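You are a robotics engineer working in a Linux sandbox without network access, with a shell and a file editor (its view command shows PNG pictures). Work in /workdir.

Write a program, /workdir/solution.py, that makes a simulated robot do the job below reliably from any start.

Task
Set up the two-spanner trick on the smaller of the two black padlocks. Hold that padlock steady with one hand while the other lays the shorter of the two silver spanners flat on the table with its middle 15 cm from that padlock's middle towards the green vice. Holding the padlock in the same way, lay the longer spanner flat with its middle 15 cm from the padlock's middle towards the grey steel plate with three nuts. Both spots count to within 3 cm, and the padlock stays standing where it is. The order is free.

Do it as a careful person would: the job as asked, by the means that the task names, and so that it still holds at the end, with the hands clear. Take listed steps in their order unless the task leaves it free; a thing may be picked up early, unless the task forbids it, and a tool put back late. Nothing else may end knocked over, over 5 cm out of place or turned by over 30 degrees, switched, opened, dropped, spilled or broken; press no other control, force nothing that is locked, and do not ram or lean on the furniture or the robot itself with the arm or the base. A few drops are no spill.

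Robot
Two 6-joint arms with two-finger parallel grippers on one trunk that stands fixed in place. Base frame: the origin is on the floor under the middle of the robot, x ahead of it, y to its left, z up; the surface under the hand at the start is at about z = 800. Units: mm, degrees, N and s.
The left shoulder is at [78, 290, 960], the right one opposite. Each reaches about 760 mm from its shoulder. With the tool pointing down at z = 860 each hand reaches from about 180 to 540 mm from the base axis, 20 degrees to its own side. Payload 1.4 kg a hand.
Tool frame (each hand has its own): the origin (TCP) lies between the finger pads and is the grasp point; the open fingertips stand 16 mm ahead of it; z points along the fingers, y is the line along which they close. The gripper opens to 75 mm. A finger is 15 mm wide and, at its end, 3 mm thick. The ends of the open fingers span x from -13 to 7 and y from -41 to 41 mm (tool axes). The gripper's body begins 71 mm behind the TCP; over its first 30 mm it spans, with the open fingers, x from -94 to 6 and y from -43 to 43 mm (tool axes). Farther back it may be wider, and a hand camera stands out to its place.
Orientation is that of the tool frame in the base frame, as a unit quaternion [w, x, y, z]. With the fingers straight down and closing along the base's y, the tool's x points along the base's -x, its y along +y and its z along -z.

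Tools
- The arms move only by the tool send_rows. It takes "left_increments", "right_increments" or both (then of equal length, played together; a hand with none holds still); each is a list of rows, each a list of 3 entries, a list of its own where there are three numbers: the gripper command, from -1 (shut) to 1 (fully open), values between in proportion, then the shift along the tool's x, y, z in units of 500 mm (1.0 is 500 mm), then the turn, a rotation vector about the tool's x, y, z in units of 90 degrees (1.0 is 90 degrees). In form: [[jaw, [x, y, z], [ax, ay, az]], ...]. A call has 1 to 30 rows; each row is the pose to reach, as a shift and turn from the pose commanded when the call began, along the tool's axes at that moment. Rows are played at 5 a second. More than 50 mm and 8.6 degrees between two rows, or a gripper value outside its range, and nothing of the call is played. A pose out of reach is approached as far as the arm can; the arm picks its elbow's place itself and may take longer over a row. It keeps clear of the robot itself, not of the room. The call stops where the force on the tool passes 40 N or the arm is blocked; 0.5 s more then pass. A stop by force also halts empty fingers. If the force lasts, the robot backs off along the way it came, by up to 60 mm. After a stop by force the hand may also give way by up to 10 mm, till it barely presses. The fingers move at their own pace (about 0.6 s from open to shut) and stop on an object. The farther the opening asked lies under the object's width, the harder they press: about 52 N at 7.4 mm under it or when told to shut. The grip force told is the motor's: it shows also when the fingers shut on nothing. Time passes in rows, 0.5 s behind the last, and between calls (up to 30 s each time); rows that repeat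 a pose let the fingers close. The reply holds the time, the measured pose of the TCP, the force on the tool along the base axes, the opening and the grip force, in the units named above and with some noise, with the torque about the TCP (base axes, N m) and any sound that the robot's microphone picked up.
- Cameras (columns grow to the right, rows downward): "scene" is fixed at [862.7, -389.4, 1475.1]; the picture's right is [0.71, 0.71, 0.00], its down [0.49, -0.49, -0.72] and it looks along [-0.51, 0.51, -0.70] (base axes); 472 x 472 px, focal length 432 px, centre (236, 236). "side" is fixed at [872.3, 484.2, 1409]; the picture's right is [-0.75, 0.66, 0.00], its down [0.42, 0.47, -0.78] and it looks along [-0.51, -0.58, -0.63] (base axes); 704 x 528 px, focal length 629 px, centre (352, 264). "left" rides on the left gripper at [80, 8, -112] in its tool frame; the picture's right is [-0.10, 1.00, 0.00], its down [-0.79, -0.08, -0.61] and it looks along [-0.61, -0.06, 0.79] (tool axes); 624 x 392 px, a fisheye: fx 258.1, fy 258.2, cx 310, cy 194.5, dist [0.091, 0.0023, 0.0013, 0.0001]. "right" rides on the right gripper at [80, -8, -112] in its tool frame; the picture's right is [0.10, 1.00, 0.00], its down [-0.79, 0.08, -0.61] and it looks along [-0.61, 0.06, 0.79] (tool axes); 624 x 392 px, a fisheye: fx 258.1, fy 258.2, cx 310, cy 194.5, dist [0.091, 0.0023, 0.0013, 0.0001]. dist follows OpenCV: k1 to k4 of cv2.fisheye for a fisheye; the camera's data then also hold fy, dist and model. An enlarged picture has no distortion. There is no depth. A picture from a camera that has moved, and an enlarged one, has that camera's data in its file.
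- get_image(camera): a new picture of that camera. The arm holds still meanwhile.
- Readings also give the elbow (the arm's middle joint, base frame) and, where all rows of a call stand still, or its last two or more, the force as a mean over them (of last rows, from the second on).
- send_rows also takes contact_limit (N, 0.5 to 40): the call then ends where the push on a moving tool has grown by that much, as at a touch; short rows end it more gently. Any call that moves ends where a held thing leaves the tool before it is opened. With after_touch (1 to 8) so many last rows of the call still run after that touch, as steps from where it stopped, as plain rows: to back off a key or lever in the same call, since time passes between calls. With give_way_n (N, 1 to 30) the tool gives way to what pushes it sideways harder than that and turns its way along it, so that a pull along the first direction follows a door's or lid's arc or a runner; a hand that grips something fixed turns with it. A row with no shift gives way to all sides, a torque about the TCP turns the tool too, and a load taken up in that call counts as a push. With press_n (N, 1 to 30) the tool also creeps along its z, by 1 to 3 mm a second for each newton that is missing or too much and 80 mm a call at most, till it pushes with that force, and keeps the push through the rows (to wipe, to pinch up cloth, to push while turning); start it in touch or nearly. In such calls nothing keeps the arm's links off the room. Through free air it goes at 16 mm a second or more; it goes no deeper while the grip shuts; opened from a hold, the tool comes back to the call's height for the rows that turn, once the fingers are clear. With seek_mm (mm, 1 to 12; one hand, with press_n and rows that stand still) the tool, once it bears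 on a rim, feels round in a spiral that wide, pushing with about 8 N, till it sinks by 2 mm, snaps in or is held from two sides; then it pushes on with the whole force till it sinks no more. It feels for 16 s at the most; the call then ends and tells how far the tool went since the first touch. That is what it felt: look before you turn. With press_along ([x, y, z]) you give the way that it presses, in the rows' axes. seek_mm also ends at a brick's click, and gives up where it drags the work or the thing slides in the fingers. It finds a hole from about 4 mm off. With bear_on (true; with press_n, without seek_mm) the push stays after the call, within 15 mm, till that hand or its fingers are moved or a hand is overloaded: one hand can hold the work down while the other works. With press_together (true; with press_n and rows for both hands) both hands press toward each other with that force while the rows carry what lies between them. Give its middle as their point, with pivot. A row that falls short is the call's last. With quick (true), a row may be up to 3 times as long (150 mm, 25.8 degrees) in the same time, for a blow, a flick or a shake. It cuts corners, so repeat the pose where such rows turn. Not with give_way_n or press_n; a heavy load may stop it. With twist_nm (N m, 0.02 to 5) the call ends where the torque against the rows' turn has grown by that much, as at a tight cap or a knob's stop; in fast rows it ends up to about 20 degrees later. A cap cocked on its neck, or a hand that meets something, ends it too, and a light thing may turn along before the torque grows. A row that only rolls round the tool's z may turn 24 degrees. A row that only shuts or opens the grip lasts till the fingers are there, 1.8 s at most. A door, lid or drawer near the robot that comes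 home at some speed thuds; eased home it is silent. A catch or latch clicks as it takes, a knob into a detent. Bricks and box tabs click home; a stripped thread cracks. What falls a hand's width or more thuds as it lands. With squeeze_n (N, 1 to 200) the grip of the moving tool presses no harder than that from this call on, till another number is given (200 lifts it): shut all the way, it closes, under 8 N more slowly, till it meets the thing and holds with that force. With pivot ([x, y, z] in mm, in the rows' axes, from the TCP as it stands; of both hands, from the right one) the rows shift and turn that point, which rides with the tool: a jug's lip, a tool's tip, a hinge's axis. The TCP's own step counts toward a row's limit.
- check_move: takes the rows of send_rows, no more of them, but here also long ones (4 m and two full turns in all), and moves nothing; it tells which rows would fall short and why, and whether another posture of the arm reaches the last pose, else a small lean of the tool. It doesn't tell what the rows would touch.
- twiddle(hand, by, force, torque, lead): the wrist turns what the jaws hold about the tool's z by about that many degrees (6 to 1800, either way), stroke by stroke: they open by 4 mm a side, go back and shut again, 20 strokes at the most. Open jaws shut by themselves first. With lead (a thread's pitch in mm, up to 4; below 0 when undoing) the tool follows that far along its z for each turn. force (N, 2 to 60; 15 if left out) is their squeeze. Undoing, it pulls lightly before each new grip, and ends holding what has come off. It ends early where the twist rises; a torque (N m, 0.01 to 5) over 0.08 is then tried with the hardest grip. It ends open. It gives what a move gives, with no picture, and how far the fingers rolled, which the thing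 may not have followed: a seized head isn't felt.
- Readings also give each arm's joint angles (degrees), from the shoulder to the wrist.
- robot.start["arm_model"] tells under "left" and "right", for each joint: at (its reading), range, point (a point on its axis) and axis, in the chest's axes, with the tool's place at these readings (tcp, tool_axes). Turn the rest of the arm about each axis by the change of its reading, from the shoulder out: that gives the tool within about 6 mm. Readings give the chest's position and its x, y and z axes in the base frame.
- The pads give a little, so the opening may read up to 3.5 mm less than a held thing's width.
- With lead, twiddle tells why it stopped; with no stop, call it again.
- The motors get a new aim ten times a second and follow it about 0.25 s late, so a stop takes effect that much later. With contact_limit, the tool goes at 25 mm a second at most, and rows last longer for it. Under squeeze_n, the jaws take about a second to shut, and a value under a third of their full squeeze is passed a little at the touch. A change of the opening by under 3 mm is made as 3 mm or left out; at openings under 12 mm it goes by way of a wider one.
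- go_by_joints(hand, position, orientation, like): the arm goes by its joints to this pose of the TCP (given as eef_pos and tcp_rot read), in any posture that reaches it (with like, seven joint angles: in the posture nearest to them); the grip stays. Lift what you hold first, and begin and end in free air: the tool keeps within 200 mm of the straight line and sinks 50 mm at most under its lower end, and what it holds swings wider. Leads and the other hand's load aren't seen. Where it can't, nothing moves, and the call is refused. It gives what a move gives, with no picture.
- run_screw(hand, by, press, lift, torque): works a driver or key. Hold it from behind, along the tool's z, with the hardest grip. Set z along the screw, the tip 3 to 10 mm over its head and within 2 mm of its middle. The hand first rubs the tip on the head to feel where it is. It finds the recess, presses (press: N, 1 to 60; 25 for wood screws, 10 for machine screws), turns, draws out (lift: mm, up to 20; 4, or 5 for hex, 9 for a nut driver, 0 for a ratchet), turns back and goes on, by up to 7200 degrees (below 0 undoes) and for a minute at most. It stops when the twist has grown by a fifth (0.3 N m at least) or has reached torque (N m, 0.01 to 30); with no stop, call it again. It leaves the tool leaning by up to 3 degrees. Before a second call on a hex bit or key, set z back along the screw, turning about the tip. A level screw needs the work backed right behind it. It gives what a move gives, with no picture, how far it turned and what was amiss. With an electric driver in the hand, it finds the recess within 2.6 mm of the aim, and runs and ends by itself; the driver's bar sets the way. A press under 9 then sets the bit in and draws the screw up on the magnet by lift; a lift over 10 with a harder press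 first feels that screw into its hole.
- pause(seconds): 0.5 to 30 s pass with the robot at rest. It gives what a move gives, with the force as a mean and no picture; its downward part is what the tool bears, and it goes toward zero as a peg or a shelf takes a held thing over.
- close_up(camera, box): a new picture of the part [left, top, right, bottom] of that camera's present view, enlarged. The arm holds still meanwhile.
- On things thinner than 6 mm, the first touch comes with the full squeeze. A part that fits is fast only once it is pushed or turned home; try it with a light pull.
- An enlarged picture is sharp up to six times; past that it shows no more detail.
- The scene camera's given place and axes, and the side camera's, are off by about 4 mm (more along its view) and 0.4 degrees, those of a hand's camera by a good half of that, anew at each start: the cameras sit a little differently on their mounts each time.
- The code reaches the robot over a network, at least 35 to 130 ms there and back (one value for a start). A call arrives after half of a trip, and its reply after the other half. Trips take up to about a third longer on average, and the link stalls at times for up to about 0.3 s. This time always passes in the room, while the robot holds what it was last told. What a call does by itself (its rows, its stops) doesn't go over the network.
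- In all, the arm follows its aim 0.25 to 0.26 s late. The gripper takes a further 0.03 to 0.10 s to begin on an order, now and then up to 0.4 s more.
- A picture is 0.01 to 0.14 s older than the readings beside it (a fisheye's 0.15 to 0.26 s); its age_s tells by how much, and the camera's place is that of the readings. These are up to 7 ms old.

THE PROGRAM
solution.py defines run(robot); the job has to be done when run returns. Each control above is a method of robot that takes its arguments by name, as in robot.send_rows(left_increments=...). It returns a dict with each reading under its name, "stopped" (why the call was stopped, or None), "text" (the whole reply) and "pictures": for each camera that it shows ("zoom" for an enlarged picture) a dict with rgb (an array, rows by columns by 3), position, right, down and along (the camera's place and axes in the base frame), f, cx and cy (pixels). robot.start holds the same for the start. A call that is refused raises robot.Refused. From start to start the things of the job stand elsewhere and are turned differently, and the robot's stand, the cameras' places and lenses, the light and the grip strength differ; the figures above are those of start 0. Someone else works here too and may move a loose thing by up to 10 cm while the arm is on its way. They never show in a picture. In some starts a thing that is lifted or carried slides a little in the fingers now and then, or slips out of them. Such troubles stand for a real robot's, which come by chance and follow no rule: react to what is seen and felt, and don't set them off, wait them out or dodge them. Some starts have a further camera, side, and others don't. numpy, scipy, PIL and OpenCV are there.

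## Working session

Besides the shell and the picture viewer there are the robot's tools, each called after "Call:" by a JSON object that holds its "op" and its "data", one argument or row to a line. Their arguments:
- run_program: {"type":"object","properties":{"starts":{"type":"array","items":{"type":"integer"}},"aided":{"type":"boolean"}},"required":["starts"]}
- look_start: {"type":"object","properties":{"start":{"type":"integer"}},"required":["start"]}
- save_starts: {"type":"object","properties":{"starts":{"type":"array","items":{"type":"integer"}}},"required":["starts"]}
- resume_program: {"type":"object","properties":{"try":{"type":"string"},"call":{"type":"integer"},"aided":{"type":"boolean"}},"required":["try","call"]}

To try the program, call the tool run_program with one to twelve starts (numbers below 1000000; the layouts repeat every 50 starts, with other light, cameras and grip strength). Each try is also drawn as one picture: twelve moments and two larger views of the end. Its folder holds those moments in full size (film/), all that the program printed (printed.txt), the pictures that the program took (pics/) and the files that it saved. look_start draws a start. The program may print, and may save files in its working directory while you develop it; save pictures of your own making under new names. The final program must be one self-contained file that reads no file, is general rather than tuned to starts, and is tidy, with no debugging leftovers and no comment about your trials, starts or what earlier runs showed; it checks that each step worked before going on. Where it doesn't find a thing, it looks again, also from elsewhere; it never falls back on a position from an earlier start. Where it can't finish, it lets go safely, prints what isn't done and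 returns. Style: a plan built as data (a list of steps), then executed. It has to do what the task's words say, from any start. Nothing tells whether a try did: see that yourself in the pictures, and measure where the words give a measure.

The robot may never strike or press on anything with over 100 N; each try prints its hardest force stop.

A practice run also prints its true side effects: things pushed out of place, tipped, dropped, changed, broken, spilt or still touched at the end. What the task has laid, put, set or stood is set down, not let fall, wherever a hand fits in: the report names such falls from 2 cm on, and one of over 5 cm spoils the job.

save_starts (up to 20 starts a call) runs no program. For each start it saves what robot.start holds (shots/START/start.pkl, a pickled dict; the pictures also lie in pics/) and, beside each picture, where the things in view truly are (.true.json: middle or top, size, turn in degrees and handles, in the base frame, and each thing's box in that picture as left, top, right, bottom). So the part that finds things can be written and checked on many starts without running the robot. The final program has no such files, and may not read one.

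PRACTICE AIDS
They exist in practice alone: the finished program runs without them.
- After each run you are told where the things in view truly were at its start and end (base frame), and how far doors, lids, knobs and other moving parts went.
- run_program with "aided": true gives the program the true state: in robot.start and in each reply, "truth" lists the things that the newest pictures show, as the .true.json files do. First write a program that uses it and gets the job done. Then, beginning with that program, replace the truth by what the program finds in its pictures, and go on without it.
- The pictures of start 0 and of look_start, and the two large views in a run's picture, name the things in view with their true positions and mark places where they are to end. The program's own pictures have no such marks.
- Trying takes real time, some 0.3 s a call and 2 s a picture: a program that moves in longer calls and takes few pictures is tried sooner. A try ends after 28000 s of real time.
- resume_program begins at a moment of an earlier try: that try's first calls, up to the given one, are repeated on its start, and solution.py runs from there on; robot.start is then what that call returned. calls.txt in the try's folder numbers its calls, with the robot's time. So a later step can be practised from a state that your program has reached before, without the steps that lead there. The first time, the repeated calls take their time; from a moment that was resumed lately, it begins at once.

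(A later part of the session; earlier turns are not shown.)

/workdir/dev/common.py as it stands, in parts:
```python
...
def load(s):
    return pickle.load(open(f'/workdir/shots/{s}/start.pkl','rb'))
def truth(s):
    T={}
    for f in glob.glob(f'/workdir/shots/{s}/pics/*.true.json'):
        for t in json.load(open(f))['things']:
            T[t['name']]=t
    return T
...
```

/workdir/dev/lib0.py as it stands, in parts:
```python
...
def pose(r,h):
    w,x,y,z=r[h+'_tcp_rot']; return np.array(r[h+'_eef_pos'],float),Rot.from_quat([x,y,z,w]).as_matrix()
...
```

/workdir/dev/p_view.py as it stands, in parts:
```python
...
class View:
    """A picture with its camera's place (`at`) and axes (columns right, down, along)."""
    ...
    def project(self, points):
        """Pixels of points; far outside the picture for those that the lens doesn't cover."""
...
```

```bash
cd /workdir/dev; cat > t_sv.py <<'E'
import pickle,itertools
from p_view import *
from lib0 import pose
from common import load
def gripper_parts(gap):
    parts=[]
    for s in (1,-1):
        g=gap/2
        parts.append([(x,s*(g+t),z) for x,t,z in ((7,0,16),(-3,0,16),(7,3,16),(-3,3,16),(7,0,-70),(7,26,-70),(7,26,-57),(-90,0,-70),(-90,20,-70))])
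    parts.append([(x,y,z) for x in (7,-94) for y in (-45,45) for z in (-60,-92)]+[(7,y,-60) for y in (-gap/2-26,gap/2+26)]+[(-15,y,-150) for y in (-25,25)])
    return parts
rows=[]
for s in (2,7,13):
    L=pickle.load(open(f'/workdir/runs/007_start{s}/log.pkl','rb')); ims=[]
    for t,r,c in L:
        if t in('pic:left','pic:right') and len(ims)<3:
            h=t[4:]; v=View(r['pictures'][h]); p,R=pose(r,h); im=v.rgb.copy()
            for part in gripper_parts(r[h+'_finger_gap']):
                P=np.array(part,float); P=np.array([a+(b-a)*k for a,b in itertools.combinations(P,2) for k in np.linspace(0,1,8)])
                uv=v.project(p+P@R.T); uv=uv[uv[:,0]>-5000]
                cv2.polylines(im,[cv2.convexHull(uv.round().astype(np.int32))],True,(255,0,255),1)
            ims.append(im)
    rows.append(np.hstack(ims))
cv2.imwrite('o.jpg',np.vstack(rows)[:,:,::-1])
E
python3 t_sv.py
```

```text
(no output)
```

View /workdir/dev/o.jpg

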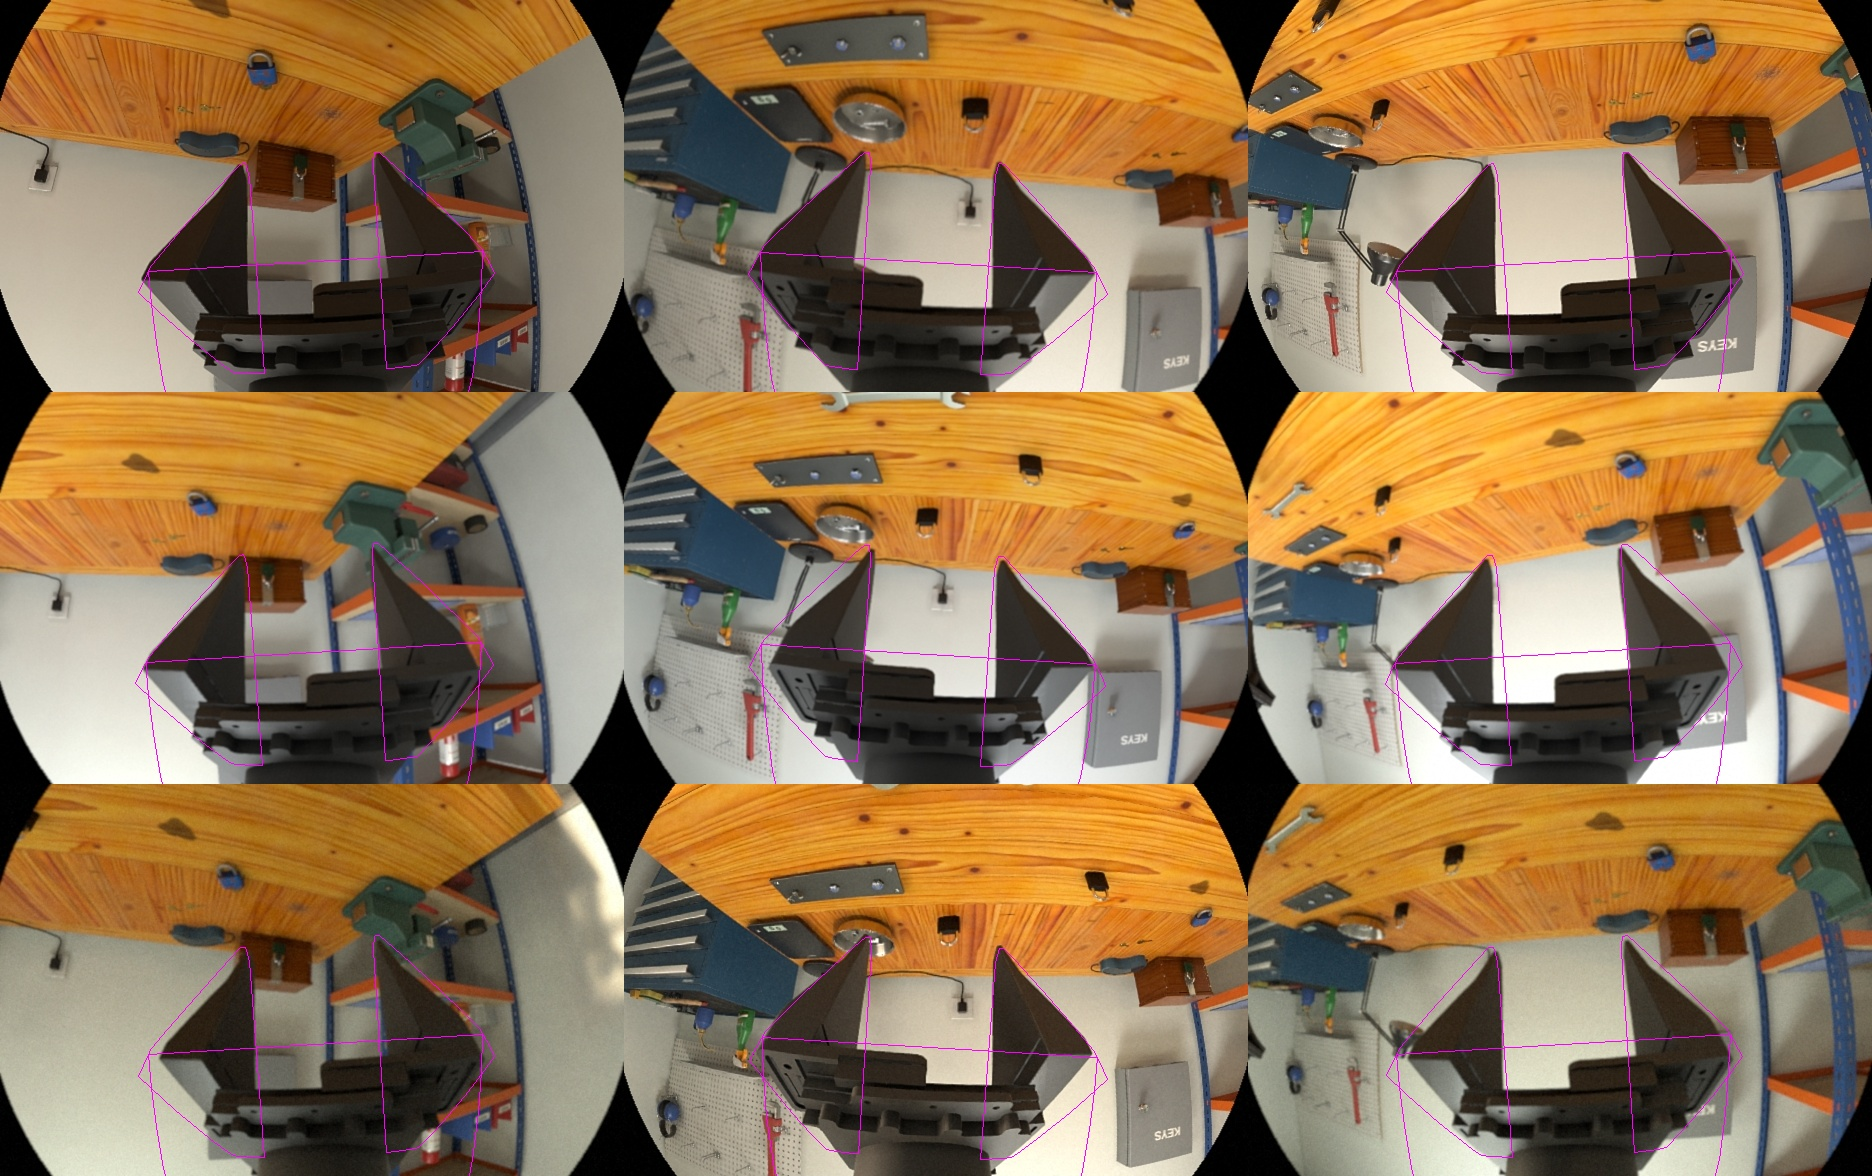

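```bash
cd /workdir/dev; cat > build.py <<'E'
import re,sys
parts=['p0_head.py','p1_view.py','p2_find.py','p3_arm.py','p4_plan.py','p5_hand.py','p6_job.py']
import os
src='\n\n'.join(open('/workdir/dev/'+p).read().strip('\n')+'\n' for p in parts if os.path.exists('/workdir/dev/'+p))
open('/workdir/dev/sol.py','w').write(src)
if len(sys.argv)>1:
    extra='' if sys.argv[1]=='final' else '\n\n'+open('/workdir/dev/'+sys.argv[1]).read()
    open('/workdir/solution.py','w').write(src+extra)
E
cat > p0_head.py <<'E'
"""Lays two spanners beside a padlock, which the other hand holds steady each time.

Units are mm, degrees and N. All places are those of the scene camera's picture of the table.
The arms' readings are some degrees off, so a hand finds its true place by matching the wood's
grain in its own camera to that picture.
"""
from dataclasses import dataclass, replace
from itertools import combinations, product

import cv2
import numpy as np
from scipy import ndimage, optimize
from scipy.spatial.transform import Rotation

TABLE_Z = 800.0


class Setback(Exception):
    """A step didn't work out."""


def turn(vector):
    """Rotation matrix of a rotation vector."""
    return Rotation.from_rotvec(np.radians(vector)).as_matrix()


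def turn_of(matrix):
    """Rotation vector of a rotation matrix."""
    return np.degrees(Rotation.from_matrix(matrix).as_rotvec())


def about(axis, angle):
    """Rotation matrices about x, y or z (0, 1, 2) for an array of angles."""
    angle = np.radians(angle)
    i, j = (axis + 1) % 3, (axis + 2) % 3
    matrix = np.zeros(np.shape(angle) + (3, 3))
    matrix[..., axis, axis] = 1
    matrix[..., i, i] = matrix[..., j, j] = np.cos(angle)
    matrix[..., j, i] = np.sin(angle)
    matrix[..., i, j] = -np.sin(angle)
    return matrix


def heading(angle):
    return np.stack([np.cos(np.radians(angle)), np.sin(np.radians(angle))], -1)


def wrap(angle, period=180.0):
    return (angle + period / 2) % period - period / 2


def norm(vector):
    return np.linalg.norm(vector, axis=-1)


def ramp(value, low, high):
    return np.clip((value - low) / (high - low), 0, 1)


def on_table(xy, height=0.0):
    xy = np.asarray(xy, float)
    return np.concatenate([xy, np.full(xy.shape[:-1] + (1,), TABLE_Z + height)], -1)


def mesh(*lines):
    return np.stack(np.meshgrid(*lines, indexing="ij"), -1)


@dataclass
class Thing:
    """A box on the table: its middle, the direction of its long side and its size."""
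    xy: np.ndarray
    yaw: float
    length: float
    width: float
    height: float
    match: float = 1.0

    def place(self, local):
        """Base coordinates of points given along and across the thing and above the table."""
        return np.asarray(local, float) @ about(2, self.yaw).T + on_table(self.xy)

    def distance(self, points):
        local = (points - on_table(self.xy, self.height / 2)) @ about(2, self.yaw)
        beyond = np.abs(local) - np.array([self.length, self.width, self.height]) / 2
        return norm(np.maximum(beyond, 0)) + np.minimum(beyond.max(-1), 0)
E
cat > p1_view.py <<'E'
# Pictures and the map of the table

MAP_X, MAP_Y, MAP_MM = (100.0, 1150.0), (-1000.0, 900.0), 1.5
GRAIN_SCALES = (5.0, 2.5, 1.3)


class View:
    """A picture with its camera's place (`at`) and axes (columns: right, down, along)."""

    def __init__(self, picture):
        self.rgb = np.ascontiguousarray(picture["rgb"][..., :3], np.uint8)
        self.at = np.array(picture["position"], float)
        u, _, vt = np.linalg.svd(np.array([picture[k] for k in ("right", "down", "along")], float).T)
        self.axes = u @ vt
        self.focal = np.array([picture["f"], picture.get("fy", picture["f"])], float)
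        self.centre = np.array([picture["cx"], picture["cy"]], float) - 0.5
        self.lens = [*picture["dist"][::-1], 1] if picture.get("model") == "fisheye" else None
        self.clear = np.ones(self.rgb.shape[:2], np.float32)
        self.red, self.green, self.blue = cv2.split(cv2.GaussianBlur(self.rgb.astype(np.float32), (0, 0), 0.6))
        self.orange = self.red - self.blue
        woody = (self.red > 40) & (self.orange > 0.35 * self.red) & (self.red > 0.9 * self.green)
        woody &= self.green > self.blue
        self.wood_red = np.percentile(self.red[woody], 60) if woody.any() else 255.0
        self.wood_orange = np.median(self.orange[woody]) if woody.any() else 160.0
        bright = (woody & (self.red > 0.55 * self.wood_red)).astype(np.uint8)
        self.wood = (woody * cv2.morphologyEx(bright, cv2.MORPH_CLOSE, np.ones((9, 9), np.uint8))).astype(np.float32)

    def project(self, points):
        """Pixels of points; far outside the picture for those that the lens doesn't cover."""
        q = (np.asarray(points, float) - self.at) @ self.axes
        if self.lens is None:
            scale, seen = 1 / np.maximum(q[..., 2], 1e-3), q[..., 2] > 1
        else:
            radius = np.hypot(q[..., 0], q[..., 1]) + 1e-9
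            angle = np.arctan2(radius, q[..., 2])
            scale, seen = angle * np.polyval(self.lens, angle ** 2) / radius, angle < 1.08
        return np.where(seen[..., None], q[..., :2] * scale[..., None] * self.focal + self.centre, -1e4)

    def ray(self, pixel):
        q = (np.asarray(pixel, float) - self.centre) / self.focal
        radius = np.linalg.norm(q) + 1e-9
        angle = np.arctan(radius)
        if self.lens is not None:
            for _ in range(10):
                angle = radius / np.polyval(self.lens, angle ** 2)
        return self.axes @ np.append(q / radius * np.sin(angle), np.cos(angle))

    def spot(self, pixel, height):
        """Where a pixel's ray passes this high over the table."""
        ray = self.ray(pixel)
        return (self.at + ray * (TABLE_Z + height - self.at[2]) / min(ray[2], -1e-3))[:2]

    def sample(self, image, points):
        """Values of an image of this view at a two-dimensional array of points; 0 outside it."""
        uv = self.project(points).astype(np.float32)
        return cv2.remap(image, uv[..., 0], uv[..., 1], cv2.INTER_LINEAR)

    def hide(self, corners, rim):
        """Marks what a convex body covers in the picture, and a rim round it, as not seen."""
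        corners = np.asarray(corners, float)
        uv = self.project(np.concatenate([np.linspace(a, b, 8) for a, b in combinations(corners, 2)]))
        uv = uv[uv[:, 0] > -5000]
        if len(uv) > 2:
            outline = cv2.convexHull(uv.round().astype(np.int32))
            cv2.fillConvexPoly(self.clear, outline, 0)
            cv2.polylines(self.clear, [outline], True, 0, 2 * rim + 1)


def blur(image, sigma):
    if sigma <= 5:
        return cv2.GaussianBlur(image, (0, 0), sigma)
    small = cv2.resize(image, None, fx=3 / sigma, fy=3 / sigma, interpolation=cv2.INTER_AREA)
    return cv2.resize(cv2.GaussianBlur(small, (0, 0), 3), image.shape[::-1], interpolation=cv2.INTER_LINEAR)


def grain(view, points):
    """The wood's pattern at a grid of table points, from coarse to fine, and where it is seen."""
    wood = cv2.erode(view.wood * view.clear, np.ones((5, 5), np.uint8), borderValue=0)
    seen = (view.sample(wood, points) > 0.99).astype(np.float32)
    light = view.sample(np.log(view.green + 0.5 * (view.red + view.blue) + 20), points)

    def mean(image, sigma):
        return blur(image * seen, sigma / MAP_MM) / (blur(seen, sigma / MAP_MM) + 1e-4)

    layers = []
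    for scale in GRAIN_SCALES:
        band = mean(light, scale) - mean(light, 3 * scale)
        layers.append(np.clip(band / np.sqrt(mean(band ** 2, 50) + 2e-5), -4, 4) * seen)
    return layers, seen


class TableMap:
    """The table top seen from above, in which a camera can find its own place."""

    def __init__(self, view):
        self.points = on_table(mesh(np.arange(*MAP_X, MAP_MM), np.arange(*MAP_Y, MAP_MM)))
        self.layers, self.seen = grain(view, self.points)
        self.bare = view.sample(view.wood, self.points) > 0.5
        self.covered = np.zeros_like(self.bare)

    def add(self, view):
        """Fills gaps from a view whose place is known."""
        layers, seen = grain(view, self.points)
        sharp = norm(self.points - view.at) ** 2 / (view.at[2] - TABLE_Z) < 4.5 * view.focal[0]
        new = (seen > self.seen) & sharp
        for mine, theirs in zip(self.layers + [self.seen], layers + [seen]):
            mine[new] = theirs[new]
        self.bare |= view.sample(view.wood * view.clear, self.points) > 0.5
        self.covered |= view.sample(view.clear, self.points) > 0.99

    @staticmethod
    def read(image, x, y):
        col, row = (y - MAP_Y[0]) / MAP_MM, (x - MAP_X[0]) / MAP_MM
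        return cv2.remap(image, col.astype(np.float32), row.astype(np.float32), cv2.INTER_LINEAR)

    def top(self):
        """Where the table's top is, bare or not."""
        bare = cv2.morphologyEx(self.bare.astype(np.uint8), cv2.MORPH_OPEN, np.ones((31, 31), np.uint8))
        inside = np.zeros(bare.shape, np.float32)
        return cv2.fillConvexPoly(inside, cv2.convexHull(cv2.findNonZero(bare)), 1)

    def clutter(self):
        """Boxes round whatever stands on the wood."""
        inner = cv2.erode(self.top(), np.ones((25, 25), np.uint8)) > 0
        other = cv2.morphologyEx((inner & self.covered & ~self.bare).astype(np.uint8), cv2.MORPH_OPEN, np.ones((7, 7), np.uint8))
        labels, count = ndimage.label(other)
        return [box_round(self.points[labels == k][:, :2], 50.0) for k in range(1, count + 1)]

    def locate(self, view, pivot, span, pitch):
        """Corrects the view's place by the grain, first trying turns about `pivot` of up to `span`
        degrees in steps of `pitch`. Returns how well the grain then matches, from 0 to 1."""
        height = view.at[2] - TABLE_Z
        near = norm(self.points[..., :2] - view.at[:2]) < max(3.0 * height, 260)
        if height < 5 or not near.any():
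            return 0.0
        part = ndimage.find_objects(near.astype(np.uint8))[0]
        layers, seen = grain(view, self.points[part])
        use = (seen > 0) & near[part] & (blur(self.seen, 15)[part] > 0.3)
        if use.sum() < 2000:
            return 0.0
        rays = self.points[part][use] - view.at
        chance = norm(rays) ** -1.5
        pick = np.random.default_rng(0).choice(len(rays), 8000, p=chance / chance.sum())
        rays, values = rays[pick].astype(np.float32), [layer[use][pick] for layer in layers]
        steps = np.array([0.05] * 3 + [0.3] * 3)
        prior = np.diag([1 / 6.0] * 3 + [1 / 10.0] * 3) ** 2 / 100

        def placed(errors):
            turns = turn(errors[:, :3])
            return pivot + turns @ (view.at - pivot) + errors[:, 3:], turns

        def look(image, errors, count):
            at, turns = (a.astype(np.float32) for a in placed(errors))
            x, y, z = np.moveaxis(turns @ rays[:count].T, 1, 0)
            reach = (TABLE_Z - at[:, 2:]) / np.minimum(z, -1e-3)
            return self.read(image, at[:, :1] + reach * x, at[:, 1:2] + reach * y)

        def match(level, errors, count):
            got, own = look(self.layers[level], errors, count), values[level][:count]
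            return got @ own / np.sqrt((got ** 2).sum(1) * (own @ own) + 1e-6)

        def refine(error, level, count):
            for _ in range(15):
                got = look(self.layers[level], error + np.vstack([0 * steps, np.diag(steps), -np.diag(steps)]), count)
                miss = values[level][:count] - got[0]
                weight = (look(self.seen, error[None], count)[0] > 0.99) / np.sqrt(1 + (miss / 1.5) ** 2)
                slope = (got[1:7] - got[7:]).T / (2 * steps) * weight[:, None]
                step = np.linalg.solve(slope.T @ slope + count * prior, slope.T @ (miss * weight) - count * prior @ error)
                error = error + 1.3 * step
                if np.all(np.abs(step) < 0.1 * steps):
                    break
            return error

        line = np.arange(-span, span + 0.01, pitch)
        trials = np.pad(mesh(line, line, line), [(0, 0)] * 3 + [(0, 3)])
        score = np.array([match(0, plane.reshape(-1, 6), 1200) for plane in trials]).reshape(trials.shape[:3])
        peaks = score == ndimage.maximum_filter(score, 3)
        seeds = [np.zeros(6), *trials[peaks][np.argsort(-score[peaks])][:8]]
        found = np.array([refine(refine(seed, 0, 2000), 1, 2500) for seed in seeds])
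        best = refine(refine(found[np.argmax(match(1, found, 8000))], 1, 8000), 2, 8000)[None]
        overlap = (look(self.seen, best, 8000) > 0.99).mean()
        quality = match(1, best, 8000)[0] / np.sqrt(max(overlap, 0.3))
        at, turns = placed(best)
        view.at, view.axes = at[0], turns[0] @ view.axes
        return float(quality)


def box_round(xy, height):
    """The smallest box round some places; its match is the share of it that they fill."""
    middle, (length, width), yaw = cv2.minAreaRect(xy.astype(np.float32))
    if width > length:
        length, width, yaw = width, length, yaw + 90
    fill = len(xy) * MAP_MM ** 2 / ((length + MAP_MM) * (width + MAP_MM))
    return Thing(np.array(middle), wrap(yaw), length, width, height, fill)
E
cat > p2_find.py <<'E'
# Finding the things

SPANNER_TOP = 6.0
PADLOCK_SIZE = np.array([38.0, 15.0, 33.0])
PADLOCK_TOP = 57.0


def best_fit(score, start, steps):
    """The parameters near `start` with the highest score."""
    start, steps = np.asarray(start, float), np.asarray(steps, float)
    simplex = np.vstack([np.zeros(len(start)), np.eye(len(start))])
    found = optimize.minimize(lambda x: -score(start + x * steps), simplex[0], method="Nelder-Mead",
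                              options=dict(initial_simplex=simplex, xatol=0.03, fatol=np.inf))
    return start + found.x * steps


def greyness(view):
    return ramp((view.blue + 4) / (view.red + 8), 0.32, 0.72).astype(np.float32)


def spanner_shape(offsets, yaw, length):
    """How far places lie outside a double open-ended spanner, and how far along it (0 to 1)."""
    u = np.abs(offsets @ heading(yaw)) / length
    v = np.abs(offsets @ heading(yaw + 90)) / length
    handle = np.maximum(v - 0.039, u - 0.36)
    head = np.maximum(np.hypot(u - 0.409, v) - 0.091, 0.044 - np.hypot(np.minimum(u - 0.42, 0), v))
    return np.minimum(handle, head) * length, 2 * u


def fit_spanner(view, guess, lift=0.0, measure=False):
    """The spanner near a guess, `lift` over the table. With `measure` its length is fitted too,
    for which both heads have to be in sight."""
    points = guess.place(mesh(np.arange(-135, 135, 1.2), np.arange(-45, 45, 1.2), [SPANNER_TOP + lift])[:, :, 0])
    clear = view.sample(view.clear, points) > 0.99
    grey, xy = view.sample(greyness(view), points)[clear], points[clear][:, :2]

    def shape(x):
        return spanner_shape(xy - x[:2], x[2], x[3] if measure else guess.length)

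    def score(x):
        return (2 * grey - 1) @ ramp(shape(x)[0], 1.5, -1.5)

    size = 4 if measure else 3
    seeds = [np.array([*(guess.xy + heading(guess.yaw) * shift + heading(guess.yaw + 90) * aside), guess.yaw, guess.length + more])
             for shift in range(-16, 17, 4) for aside in (-7, 0, 7) for more in ((-16, 0, 16) if measure else (0,))]
    x = best_fit(score, max(seeds, key=score)[:size], [3, 3, 2, 6][:size])
    length = x[3] if measure else guess.length
    outside, along = shape(x)
    matches = []
    for zone, least in ((along < 0.6, 250), (along > 0.66, 500 if measure else 170)):
        inner, outer = zone & (outside < -1), zone & (outside > 3) & (outside < 9)
        enough = inner.sum() > least * (length / 176) ** 2 and outer.any()
        matches.append(grey[inner].mean() - grey[outer].mean() if enough else 0.0)
    return Thing(x[:2], wrap(x[2]), length, 0.2 * length, 8.0, min(matches))


def find_spanners(view):
    """All spanners that lie in full sight."""
    points = on_table(mesh(np.arange(*MAP_X, 3.0), np.arange(*MAP_Y, 3.0)), SPANNER_TOP)
    grey = view.sample((2 * greyness(view) - 1) * view.clear, points)
    offsets = mesh(*[np.arange(-114, 115, 3.0)] * 2)
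    yaws = np.arange(-90, 90, 6.0)
    scores = []
    for yaw in yaws:
        outside, along = spanner_shape(offsets, yaw, 190.0)
        inner, outer = (outside < 0) & (along < 0.8), (outside > 5) & (outside < 14) & (along < 0.8)
        scores.append(cv2.filter2D(grey, -1, (inner / inner.sum() - outer / outer.sum()).astype(np.float32)))
    score, turned = np.max(scores, 0), yaws[np.argmax(scores, 0)]
    peaks = (score == ndimage.maximum_filter(score, 13)) & (score > 0.7)
    found = []
    for row, col in np.argwhere(peaks)[np.argsort(-score[peaks])][:8]:
        if all(other.distance(points[row, col]) > 5 for other in found):
            fit = fit_spanner(view, Thing(points[row, col, :2], turned[row, col], 190.0, 38.0, 8.0), measure=True)
            if fit.match > 0.55 and 150 < fit.length < 235:
                found.append(fit)
    return found


def blackness(view):
    return np.minimum(ramp(view.red / view.wood_red, 0.70, 0.45), ramp(view.orange / view.wood_orange, 0.65, 0.35))


def padlock_outline(count):
    """Points round the padlock's body as seen from above: a lens with blunt ends."""
    angle = np.linspace(0, 2 * np.pi, count, endpoint=False)
    u = np.sign(np.cos(angle)) * np.abs(np.cos(angle)) ** 0.35
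    v = np.sign(np.sin(angle)) * np.abs(np.sin(angle)) ** 0.35 * (1 - 0.3 * u ** 2)
    return np.stack([u, v], -1) * PADLOCK_SIZE[:2] / 2


def shackle_line(count):
    """Points along the middle of the padlock's shackle."""
    angle = np.linspace(-40, 220, count)
    bend = heading(np.clip(angle, 0, 180)) * 12.5
    leg = np.radians(np.abs(angle - np.clip(angle, 0, 180))) * 12.5
    return np.stack([bend[:, 0], 0 * angle, 41.5 + bend[:, 1] - leg], -1)


def fit_padlock(view, guess, measure=False):
    """The standing black padlock near a guess. With `measure` its size is fitted too."""
    body = np.array([(*point, z) for point in padlock_outline(36) for z in (0, PADLOCK_SIZE[2])])
    middle = view.project(on_table(guess.xy, 16))
    per_mm = view.focal[0] / np.linalg.norm(on_table(guess.xy, 16) - view.at)
    skip = max(1, int(per_mm / 1.2))
    pixels = mesh(*[np.arange(-int(50 * per_mm), int(50 * per_mm), skip) + int(c) for c in middle]).reshape(-1, 2)
    pixels = pixels[(pixels >= 0).all(1) & (pixels < view.clear.shape[::-1]).all(1)]
    pixels = pixels[view.clear[pixels[:, 1], pixels[:, 0]] > 0]
    black, wood = (image[pixels[:, 1], pixels[:, 0]] for image in (blackness(view), view.wood))
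    if black.sum() < 20:
        return replace(guess, match=0.0)

    def seen(x, local):
        return view.project(replace(guess, xy=x[:2], yaw=x[2]).place(local * (x[3] if measure else 1)))

    def outside(x):
        hull = cv2.convexHull(seen(x, body).astype(np.float32))[:, 0]
        edges = np.roll(hull, -1, 0) - hull
        normals = np.stack([edges[:, 1], -edges[:, 0]], -1) / (norm(edges)[:, None] + 1e-9)
        return (pixels @ normals.T - (hull * normals).sum(1)).max(1) / per_mm

    def score(x):
        return weight @ ramp(outside(x), skip / per_mm, -skip / per_mm)

    size, weight = 4 if measure else 3, 2 * black - 1
    turns = range(0, 180, 20) if measure else (0,)
    x = max((np.array([*guess.xy, guess.yaw + more, 1.0])[:size] for more in turns), key=score)
    for steps in ([4, 4, 10, 0.1], [1, 1, 5, 0.03]):
        x = best_fit(score, x, steps[:size])
        free = norm(pixels[:, None] - seen(x, shackle_line(16))).min(1) > 4.5 * per_mm
        weight = (2 * black - 1) * free
    distance, scale = outside(x), x[3] if measure else 1.0
    inner, outer = free & (distance < -1), free & (distance > 1.5) & (distance < 6)
    in_sight = (distance < 0).sum() * skip ** 2 / cv2.contourArea(cv2.convexHull(seen(x, body).astype(np.float32)))
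    enough = inner.any() and outer.any() and in_sight > (0.85 if measure else 0.5)
    match = black[inner].mean() - black[outer].mean() if enough and (wood[outer].mean() > 0.5 or not measure) else 0.0
    return Thing(x[:2], wrap(x[2]), *(PADLOCK_SIZE[:2] * scale), PADLOCK_TOP * scale, match)


def find_padlocks(view):
    """All standing black padlocks in full sight."""
    black = (blackness(view) * view.clear > 0.7) & (view.blue < view.red + 20)
    labels, count = ndimage.label(cv2.morphologyEx(black.astype(np.uint8), cv2.MORPH_OPEN, np.ones((3, 3), np.uint8)))
    found = []
    for k in range(1, count + 1):
        pixels = np.argwhere(labels == k)[:, ::-1]
        xy = view.spot(pixels.mean(0), 16)
        area = len(pixels) * (np.linalg.norm(on_table(xy) - view.at) / view.focal[0]) ** 2
        if 300 < area < 3000 and len(pixels) > 50 and MAP_X[0] < xy[0] < MAP_X[1] and MAP_Y[0] < xy[1] < MAP_Y[1]:
            fit = fit_padlock(view, Thing(xy, 0.0, *PADLOCK_SIZE), measure=True)
            if fit.match > 0.75 and 0.85 < fit.length / PADLOCK_SIZE[0] < 1.5:
                found.append(fit)
    return found


def find_plate(view):
    """The grey oblong plate: flat, four-cornered and with three nuts along its middle."""
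    points = on_table(mesh(np.arange(*MAP_X, MAP_MM), np.arange(*MAP_Y, MAP_MM)), 6.0)
    grey = (view.sample(greyness(view) * view.clear, points) > 0.6).astype(np.uint8)
    grey = ndimage.binary_fill_holes(cv2.morphologyEx(grey, cv2.MORPH_CLOSE, np.ones((5, 5), np.uint8)))
    labels, count = ndimage.label(cv2.morphologyEx(grey.astype(np.uint8), cv2.MORPH_OPEN, np.ones((21, 21), np.uint8)))
    found = []
    for k in range(1, count + 1):
        box = box_round(points[labels == k][:, :2], 30.0)
        if 220 < box.length < 310 and 60 < box.width < 115 and box.match > 0.8:
            around = box.place(mesh(np.linspace(-1, 1, 15) * (box.length / 2 + 10), np.array([-1, 1]) * (box.width / 2 + 10), [6.0])[:, :, 0])
            strip = box.place(mesh(np.linspace(-0.47, 0.47, 90) * box.length, np.arange(-12, 13, 2), [10.0])[:, :, 0])
            light = view.sample(view.green, strip)
            bumps = np.abs(light - np.median(light)).mean(1).reshape(9, 10).mean(1)
            if view.sample(view.clear, around).min() > 0.99 and bumps[[1, 4, 7]].mean() > 1.3 * bumps[[2, 3, 5, 6]].mean():
                found.append(box)
    return max(found, key=lambda box: box.match, default=None)


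def find_vice(view):
    """The big green thing on the table, placed by the middle of its picture."""
    green = (view.green > 1.15 * view.red + 3) & (view.green > 1.02 * view.blue) & (view.green < 2.2 * view.blue)
    green = cv2.morphologyEx((green * view.clear).astype(np.uint8), cv2.MORPH_OPEN, np.ones((3, 3), np.uint8))
    labels, count = ndimage.label(cv2.morphologyEx(green, cv2.MORPH_CLOSE, np.ones((9, 9), np.uint8)))
    if not count:
        return None
    blob = labels == 1 + np.argmax(np.bincount(labels.ravel())[1:])
    pixels = np.argwhere(blob)[:, ::-1]
    xy = view.spot(pixels.mean(0), 50)
    area = len(pixels) * (np.linalg.norm(on_table(xy, 50) - view.at) / view.focal[0]) ** 2
    rim = np.argwhere(cv2.dilate(blob.astype(np.uint8), np.ones((9, 9), np.uint8)) > blob)[::5, ::-1]
    beside = np.array([view.at + 100 * view.ray(pixel) for pixel in rim])
    whole = (view.sample(view.clear, beside[None]) > 0.5).mean() - 4 * np.mean(np.any((rim == 0) | (rim + 1 == view.clear.shape[::-1]), 1))
    return Thing(xy, 0.0, 200.0, 200.0, 140.0, whole) if 8000 < area < 60000 else None


def fingertips(view, expected):
    """Pixels of the open fingers' tips near the expected ones, if both stand against the wood."""
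    found = []
    for u, v in expected.round().astype(int):
        window = np.s_[v - 16:v + 17, u - 16:u + 17]
        orange = cv2.resize(view.orange[window], None, fx=4, fy=4, interpolation=cv2.INTER_CUBIC)
        labels, count = ndimage.label(orange < 0.5 * np.median(orange[:24]))
        rows, cols = np.nonzero(labels)
        if count != 1 or view.wood[window][:6].mean() < 0.95 or not 16 < rows.min() < 100:
            return None
        end = rows < rows.min() + 20
        if not 10 < end.sum() / 20 < 36:
            return None
        found.append((np.array([cols[end].mean(), rows[end].mean()]) - 1.5) / 4 + (u - 16, v - 16))
    return np.array(found)
E
python3 build.py; cat > t_find.py <<'E'
from common import load,truth
from sol import *
import time,sys
np.set_printoptions(precision=1,suppress=True,linewidth=170)
bad=0;stat={'s':[],'l':[],'p':[],'b':[]}
for s in range(50):
    d=load(s);T=truth(s); tb=np.array(T['wooden table top']['top'][:2])
    for c in ('scene','side'):
        v=View(d['pictures'][c]); t=time.time(); S=find_spanners(v); t1=time.time()-t; P=find_padlocks(v); t2=time.time()-t-t1
        ref={'s':T['seventeen millimetre spanner']['centre'][:2],'l':T['nineteen millimetre spanner']['centre'][:2],'p':T['small padlock']['centre'][:2],'b':tb+[38,-235]}
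        got=set()
        for f in S+P:
            k=min('sl' if f.length>100 else 'pb',key=lambda k:norm(f.xy-ref[k]))
            if norm(f.xy-ref[k])>35: print(s,c,'FALSE',f); continue
            got.add(k); stat[k].append([*(f.xy-ref[k]),wrap(f.yaw-90),f.length,f.match])
        if not got>={'s','l','p'}: print(s,c,'missing',{'s','l','p'}-got)
print(t1,t2)
for k,a in stat.items():
    a=np.array(a); print(k,len(a),'mean',a.mean(0),'sd',a.std(0),'min',a.min(0).round(2).tolist(),'max',a.max(0))
E
python3 t_find.py
```

```text
0 side missing {'l'}
2 side FALSE Thing(xy=array([617.6, 337. ]), yaw=np.float64(27.390963768736228), length=np.float64(48.79212481699204), width=np.float64(19.26004926986528), height=np.float64(73.18818722548806), match=np.float32(0.7637314))
3 scene missing {'s'}
5 side missing {'p'}
11 scene missing {'p'}
12 scene missing {'p'}
12 side missing {'p'}
16 scene FALSE Thing(xy=array([666.7, 238. ]), yaw=np.float64(30.45551485958927), length=np.float64(42.44861384460598), width=np.float64(16.756031780765518), height=np.float64(63.67292076690897), match=np.float32(0.77835953))
17 scene FALSE Thing(xy=array([607.3, 513.8]), yaw=np.float64(-1.9118664455885437), length=np.float64(34.530469141110544), width=np.float64(13.630448345175214), height=np.float64(51.79570371166581), match=np.float32(0.8714759))
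18 scene missing {'p'}
21 side missing {'p'}
24 scene missing {'l'}
24 side missing {'l', 'p'}
25 scene missing {'p'}
26 side missing {'l', 'p'}
28 side FALSE Thing(xy=array([667.7, 286.2]), yaw=np.float64(33.438569383707545), length=np.float64(47.28493659315894), width=np.float64(18.66510654993116), height=np.float64(70.92740488973841), match=np.float32(0.7570529))
32 scene missing {'p'}
33 side FALSE Thing(xy=array([652.8, 274. ]), yaw=np.float64(12.18257952765508), length=np.float64(41.40712852753322), width=np.float64(16.344919155605215), height=np.float64(62.110692791299826), match=np.float32(0.7656017))
44 scene missing {'p'}
46 side missing {'s'}
48 scene missing {'s', 'p'}
49 side missing {'p'}
2.2493326663970947 0.7155804634094238
s 97 mean [  0.6   2.   -1.1 178.6   0.9] sd [4.9 5.2 0.3 2.5 0.1] min [-11.78, -11.97, -1.92, 173.56, 0.62] max [ 13.   13.5  -0.  187.2   1. ]
l 96 mean [ -0.4   0.2  -1.1 205.7   0.9] sd [5.1 5.7 0.3 3.  0.1] min [-14.68, -19.05, -1.77, 197.65, 0.56] max [ 13.8  14.8  -0.2 217.    1. ]
p 87 mean [-0.9 -0.  -0.8 35.7  1. ] sd [4.2 4.9 1.9 1.1 0. ] min [-13.16, -15.04, -7.86, 32.37, 0.91] max [ 8.1 11.2  4.  37.6  1. ]
b 30 mean [-0.7  0.2  8.7 44.4  0.9] sd [5.4 5.7 6.3 3.1 0. ] min [-10.02, -14.01, -12.29, 33.47, 0.85] max [12.5 10.  15.9 49.5  1. ]
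```

```bash
cd /workdir/dev; cat > t_crop.py <<'E'
from common import load,truth
from sol import *
import sys
N={'s':'seventeen millimetre spanner','l':'nineteen millimetre spanner','p':'small padlock'}
ims=[]
for a in sys.argv[1:]:
    s,c,k=a.split(','); d=load(int(s));T=truth(int(s)); v=View(d['pictures'][c]); P=np.array(T[N[k]]['centre'])
    u=v.project(P); w=(130 if k!='p' else 50)*v.focal[0]/norm(P-v.at)
    M=np.array([[w/95,0,u[0]-w],[0,w/95,u[1]-w]]); f=lambda im:cv2.warpAffine(im,M,(190,190),flags=cv2.INTER_LINEAR|cv2.WARP_INVERSE_MAP)
    g=f((blackness(v) if k=='p' else greyness(v))*255).astype(np.uint8)
    im=np.vstack([f(v.rgb),np.dstack([g]*3)]); cv2.putText(im,a,(3,14),0,.5,(0,0,255),1); ims.append(im)
    t=Thing(P[:2],90.,*( (38,15,57) if k=='p' else (190,38,8)))
    r=(fit_padlock if k=='p' else fit_spanner)(v,t,measure=True); print(a,np.round(r.xy-P[:2]),round(r.yaw),round(r.length,1),round(float(r.match),2))
while len(ims)%10: ims.append(ims[0]*0)
cv2.imwrite('o.jpg',np.vstack([np.hstack(ims[i:i+10]) for i in range(0,len(ims),10)])[:,:,::-1])
E
python3 t_crop.py 0,side,l 3,scene,s 24,scene,l 24,side,l 26,side,l 46,side,s 48,scene,s 5,side,p 11,scene,p 12,scene,p 12,side,p 18,scene,p 21,side,p 24,side,p 25,scene,p 26,side,p 32,scene,p 44,scene,p 48,scene,p 49,side,p
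```

```text
0,side,l [  0. -22.] 90 267.0 0.0
3,scene,s [7. 4.] 88 197.3 0.52
24,scene,l [ -2. -17.] -90 255.4 0.41
24,side,l [-11. -22.] 84 299.2 0.0
26,side,l [ -4. -23.] 89 250.3 0.51
46,side,s [2. 1.] 89 174.0 0.88
48,scene,s [ 1. -5.] 88 196.8 0.53
5,side,p [ 3. -3.] 87 30.4 0.98
11,scene,p [-13.  -2.] -87 32.2 0.94
12,scene,p [  8. -10.] -87 30.5 0.95
12,side,p [ 1. -3.] 86 29.9 0.86
18,scene,p [-3. -9.] 83 29.7 0.94
21,side,p [-6. -5.] 87 30.1 0.97
24,side,p [-5.  8.] 85 30.3 0.98
25,scene,p [-8. -0.] -89 30.0 0.95
26,side,p [-3. -3.] -89 31.2 0.94
32,scene,p [-6.  0.] 83 30.2 0.94
44,scene,p [-10.   4.] 81 27.8 0.98
48,scene,p [-1. -8.] 89 32.2 0.99
49,side,p [5. 2.] -87 31.5 0.93
```

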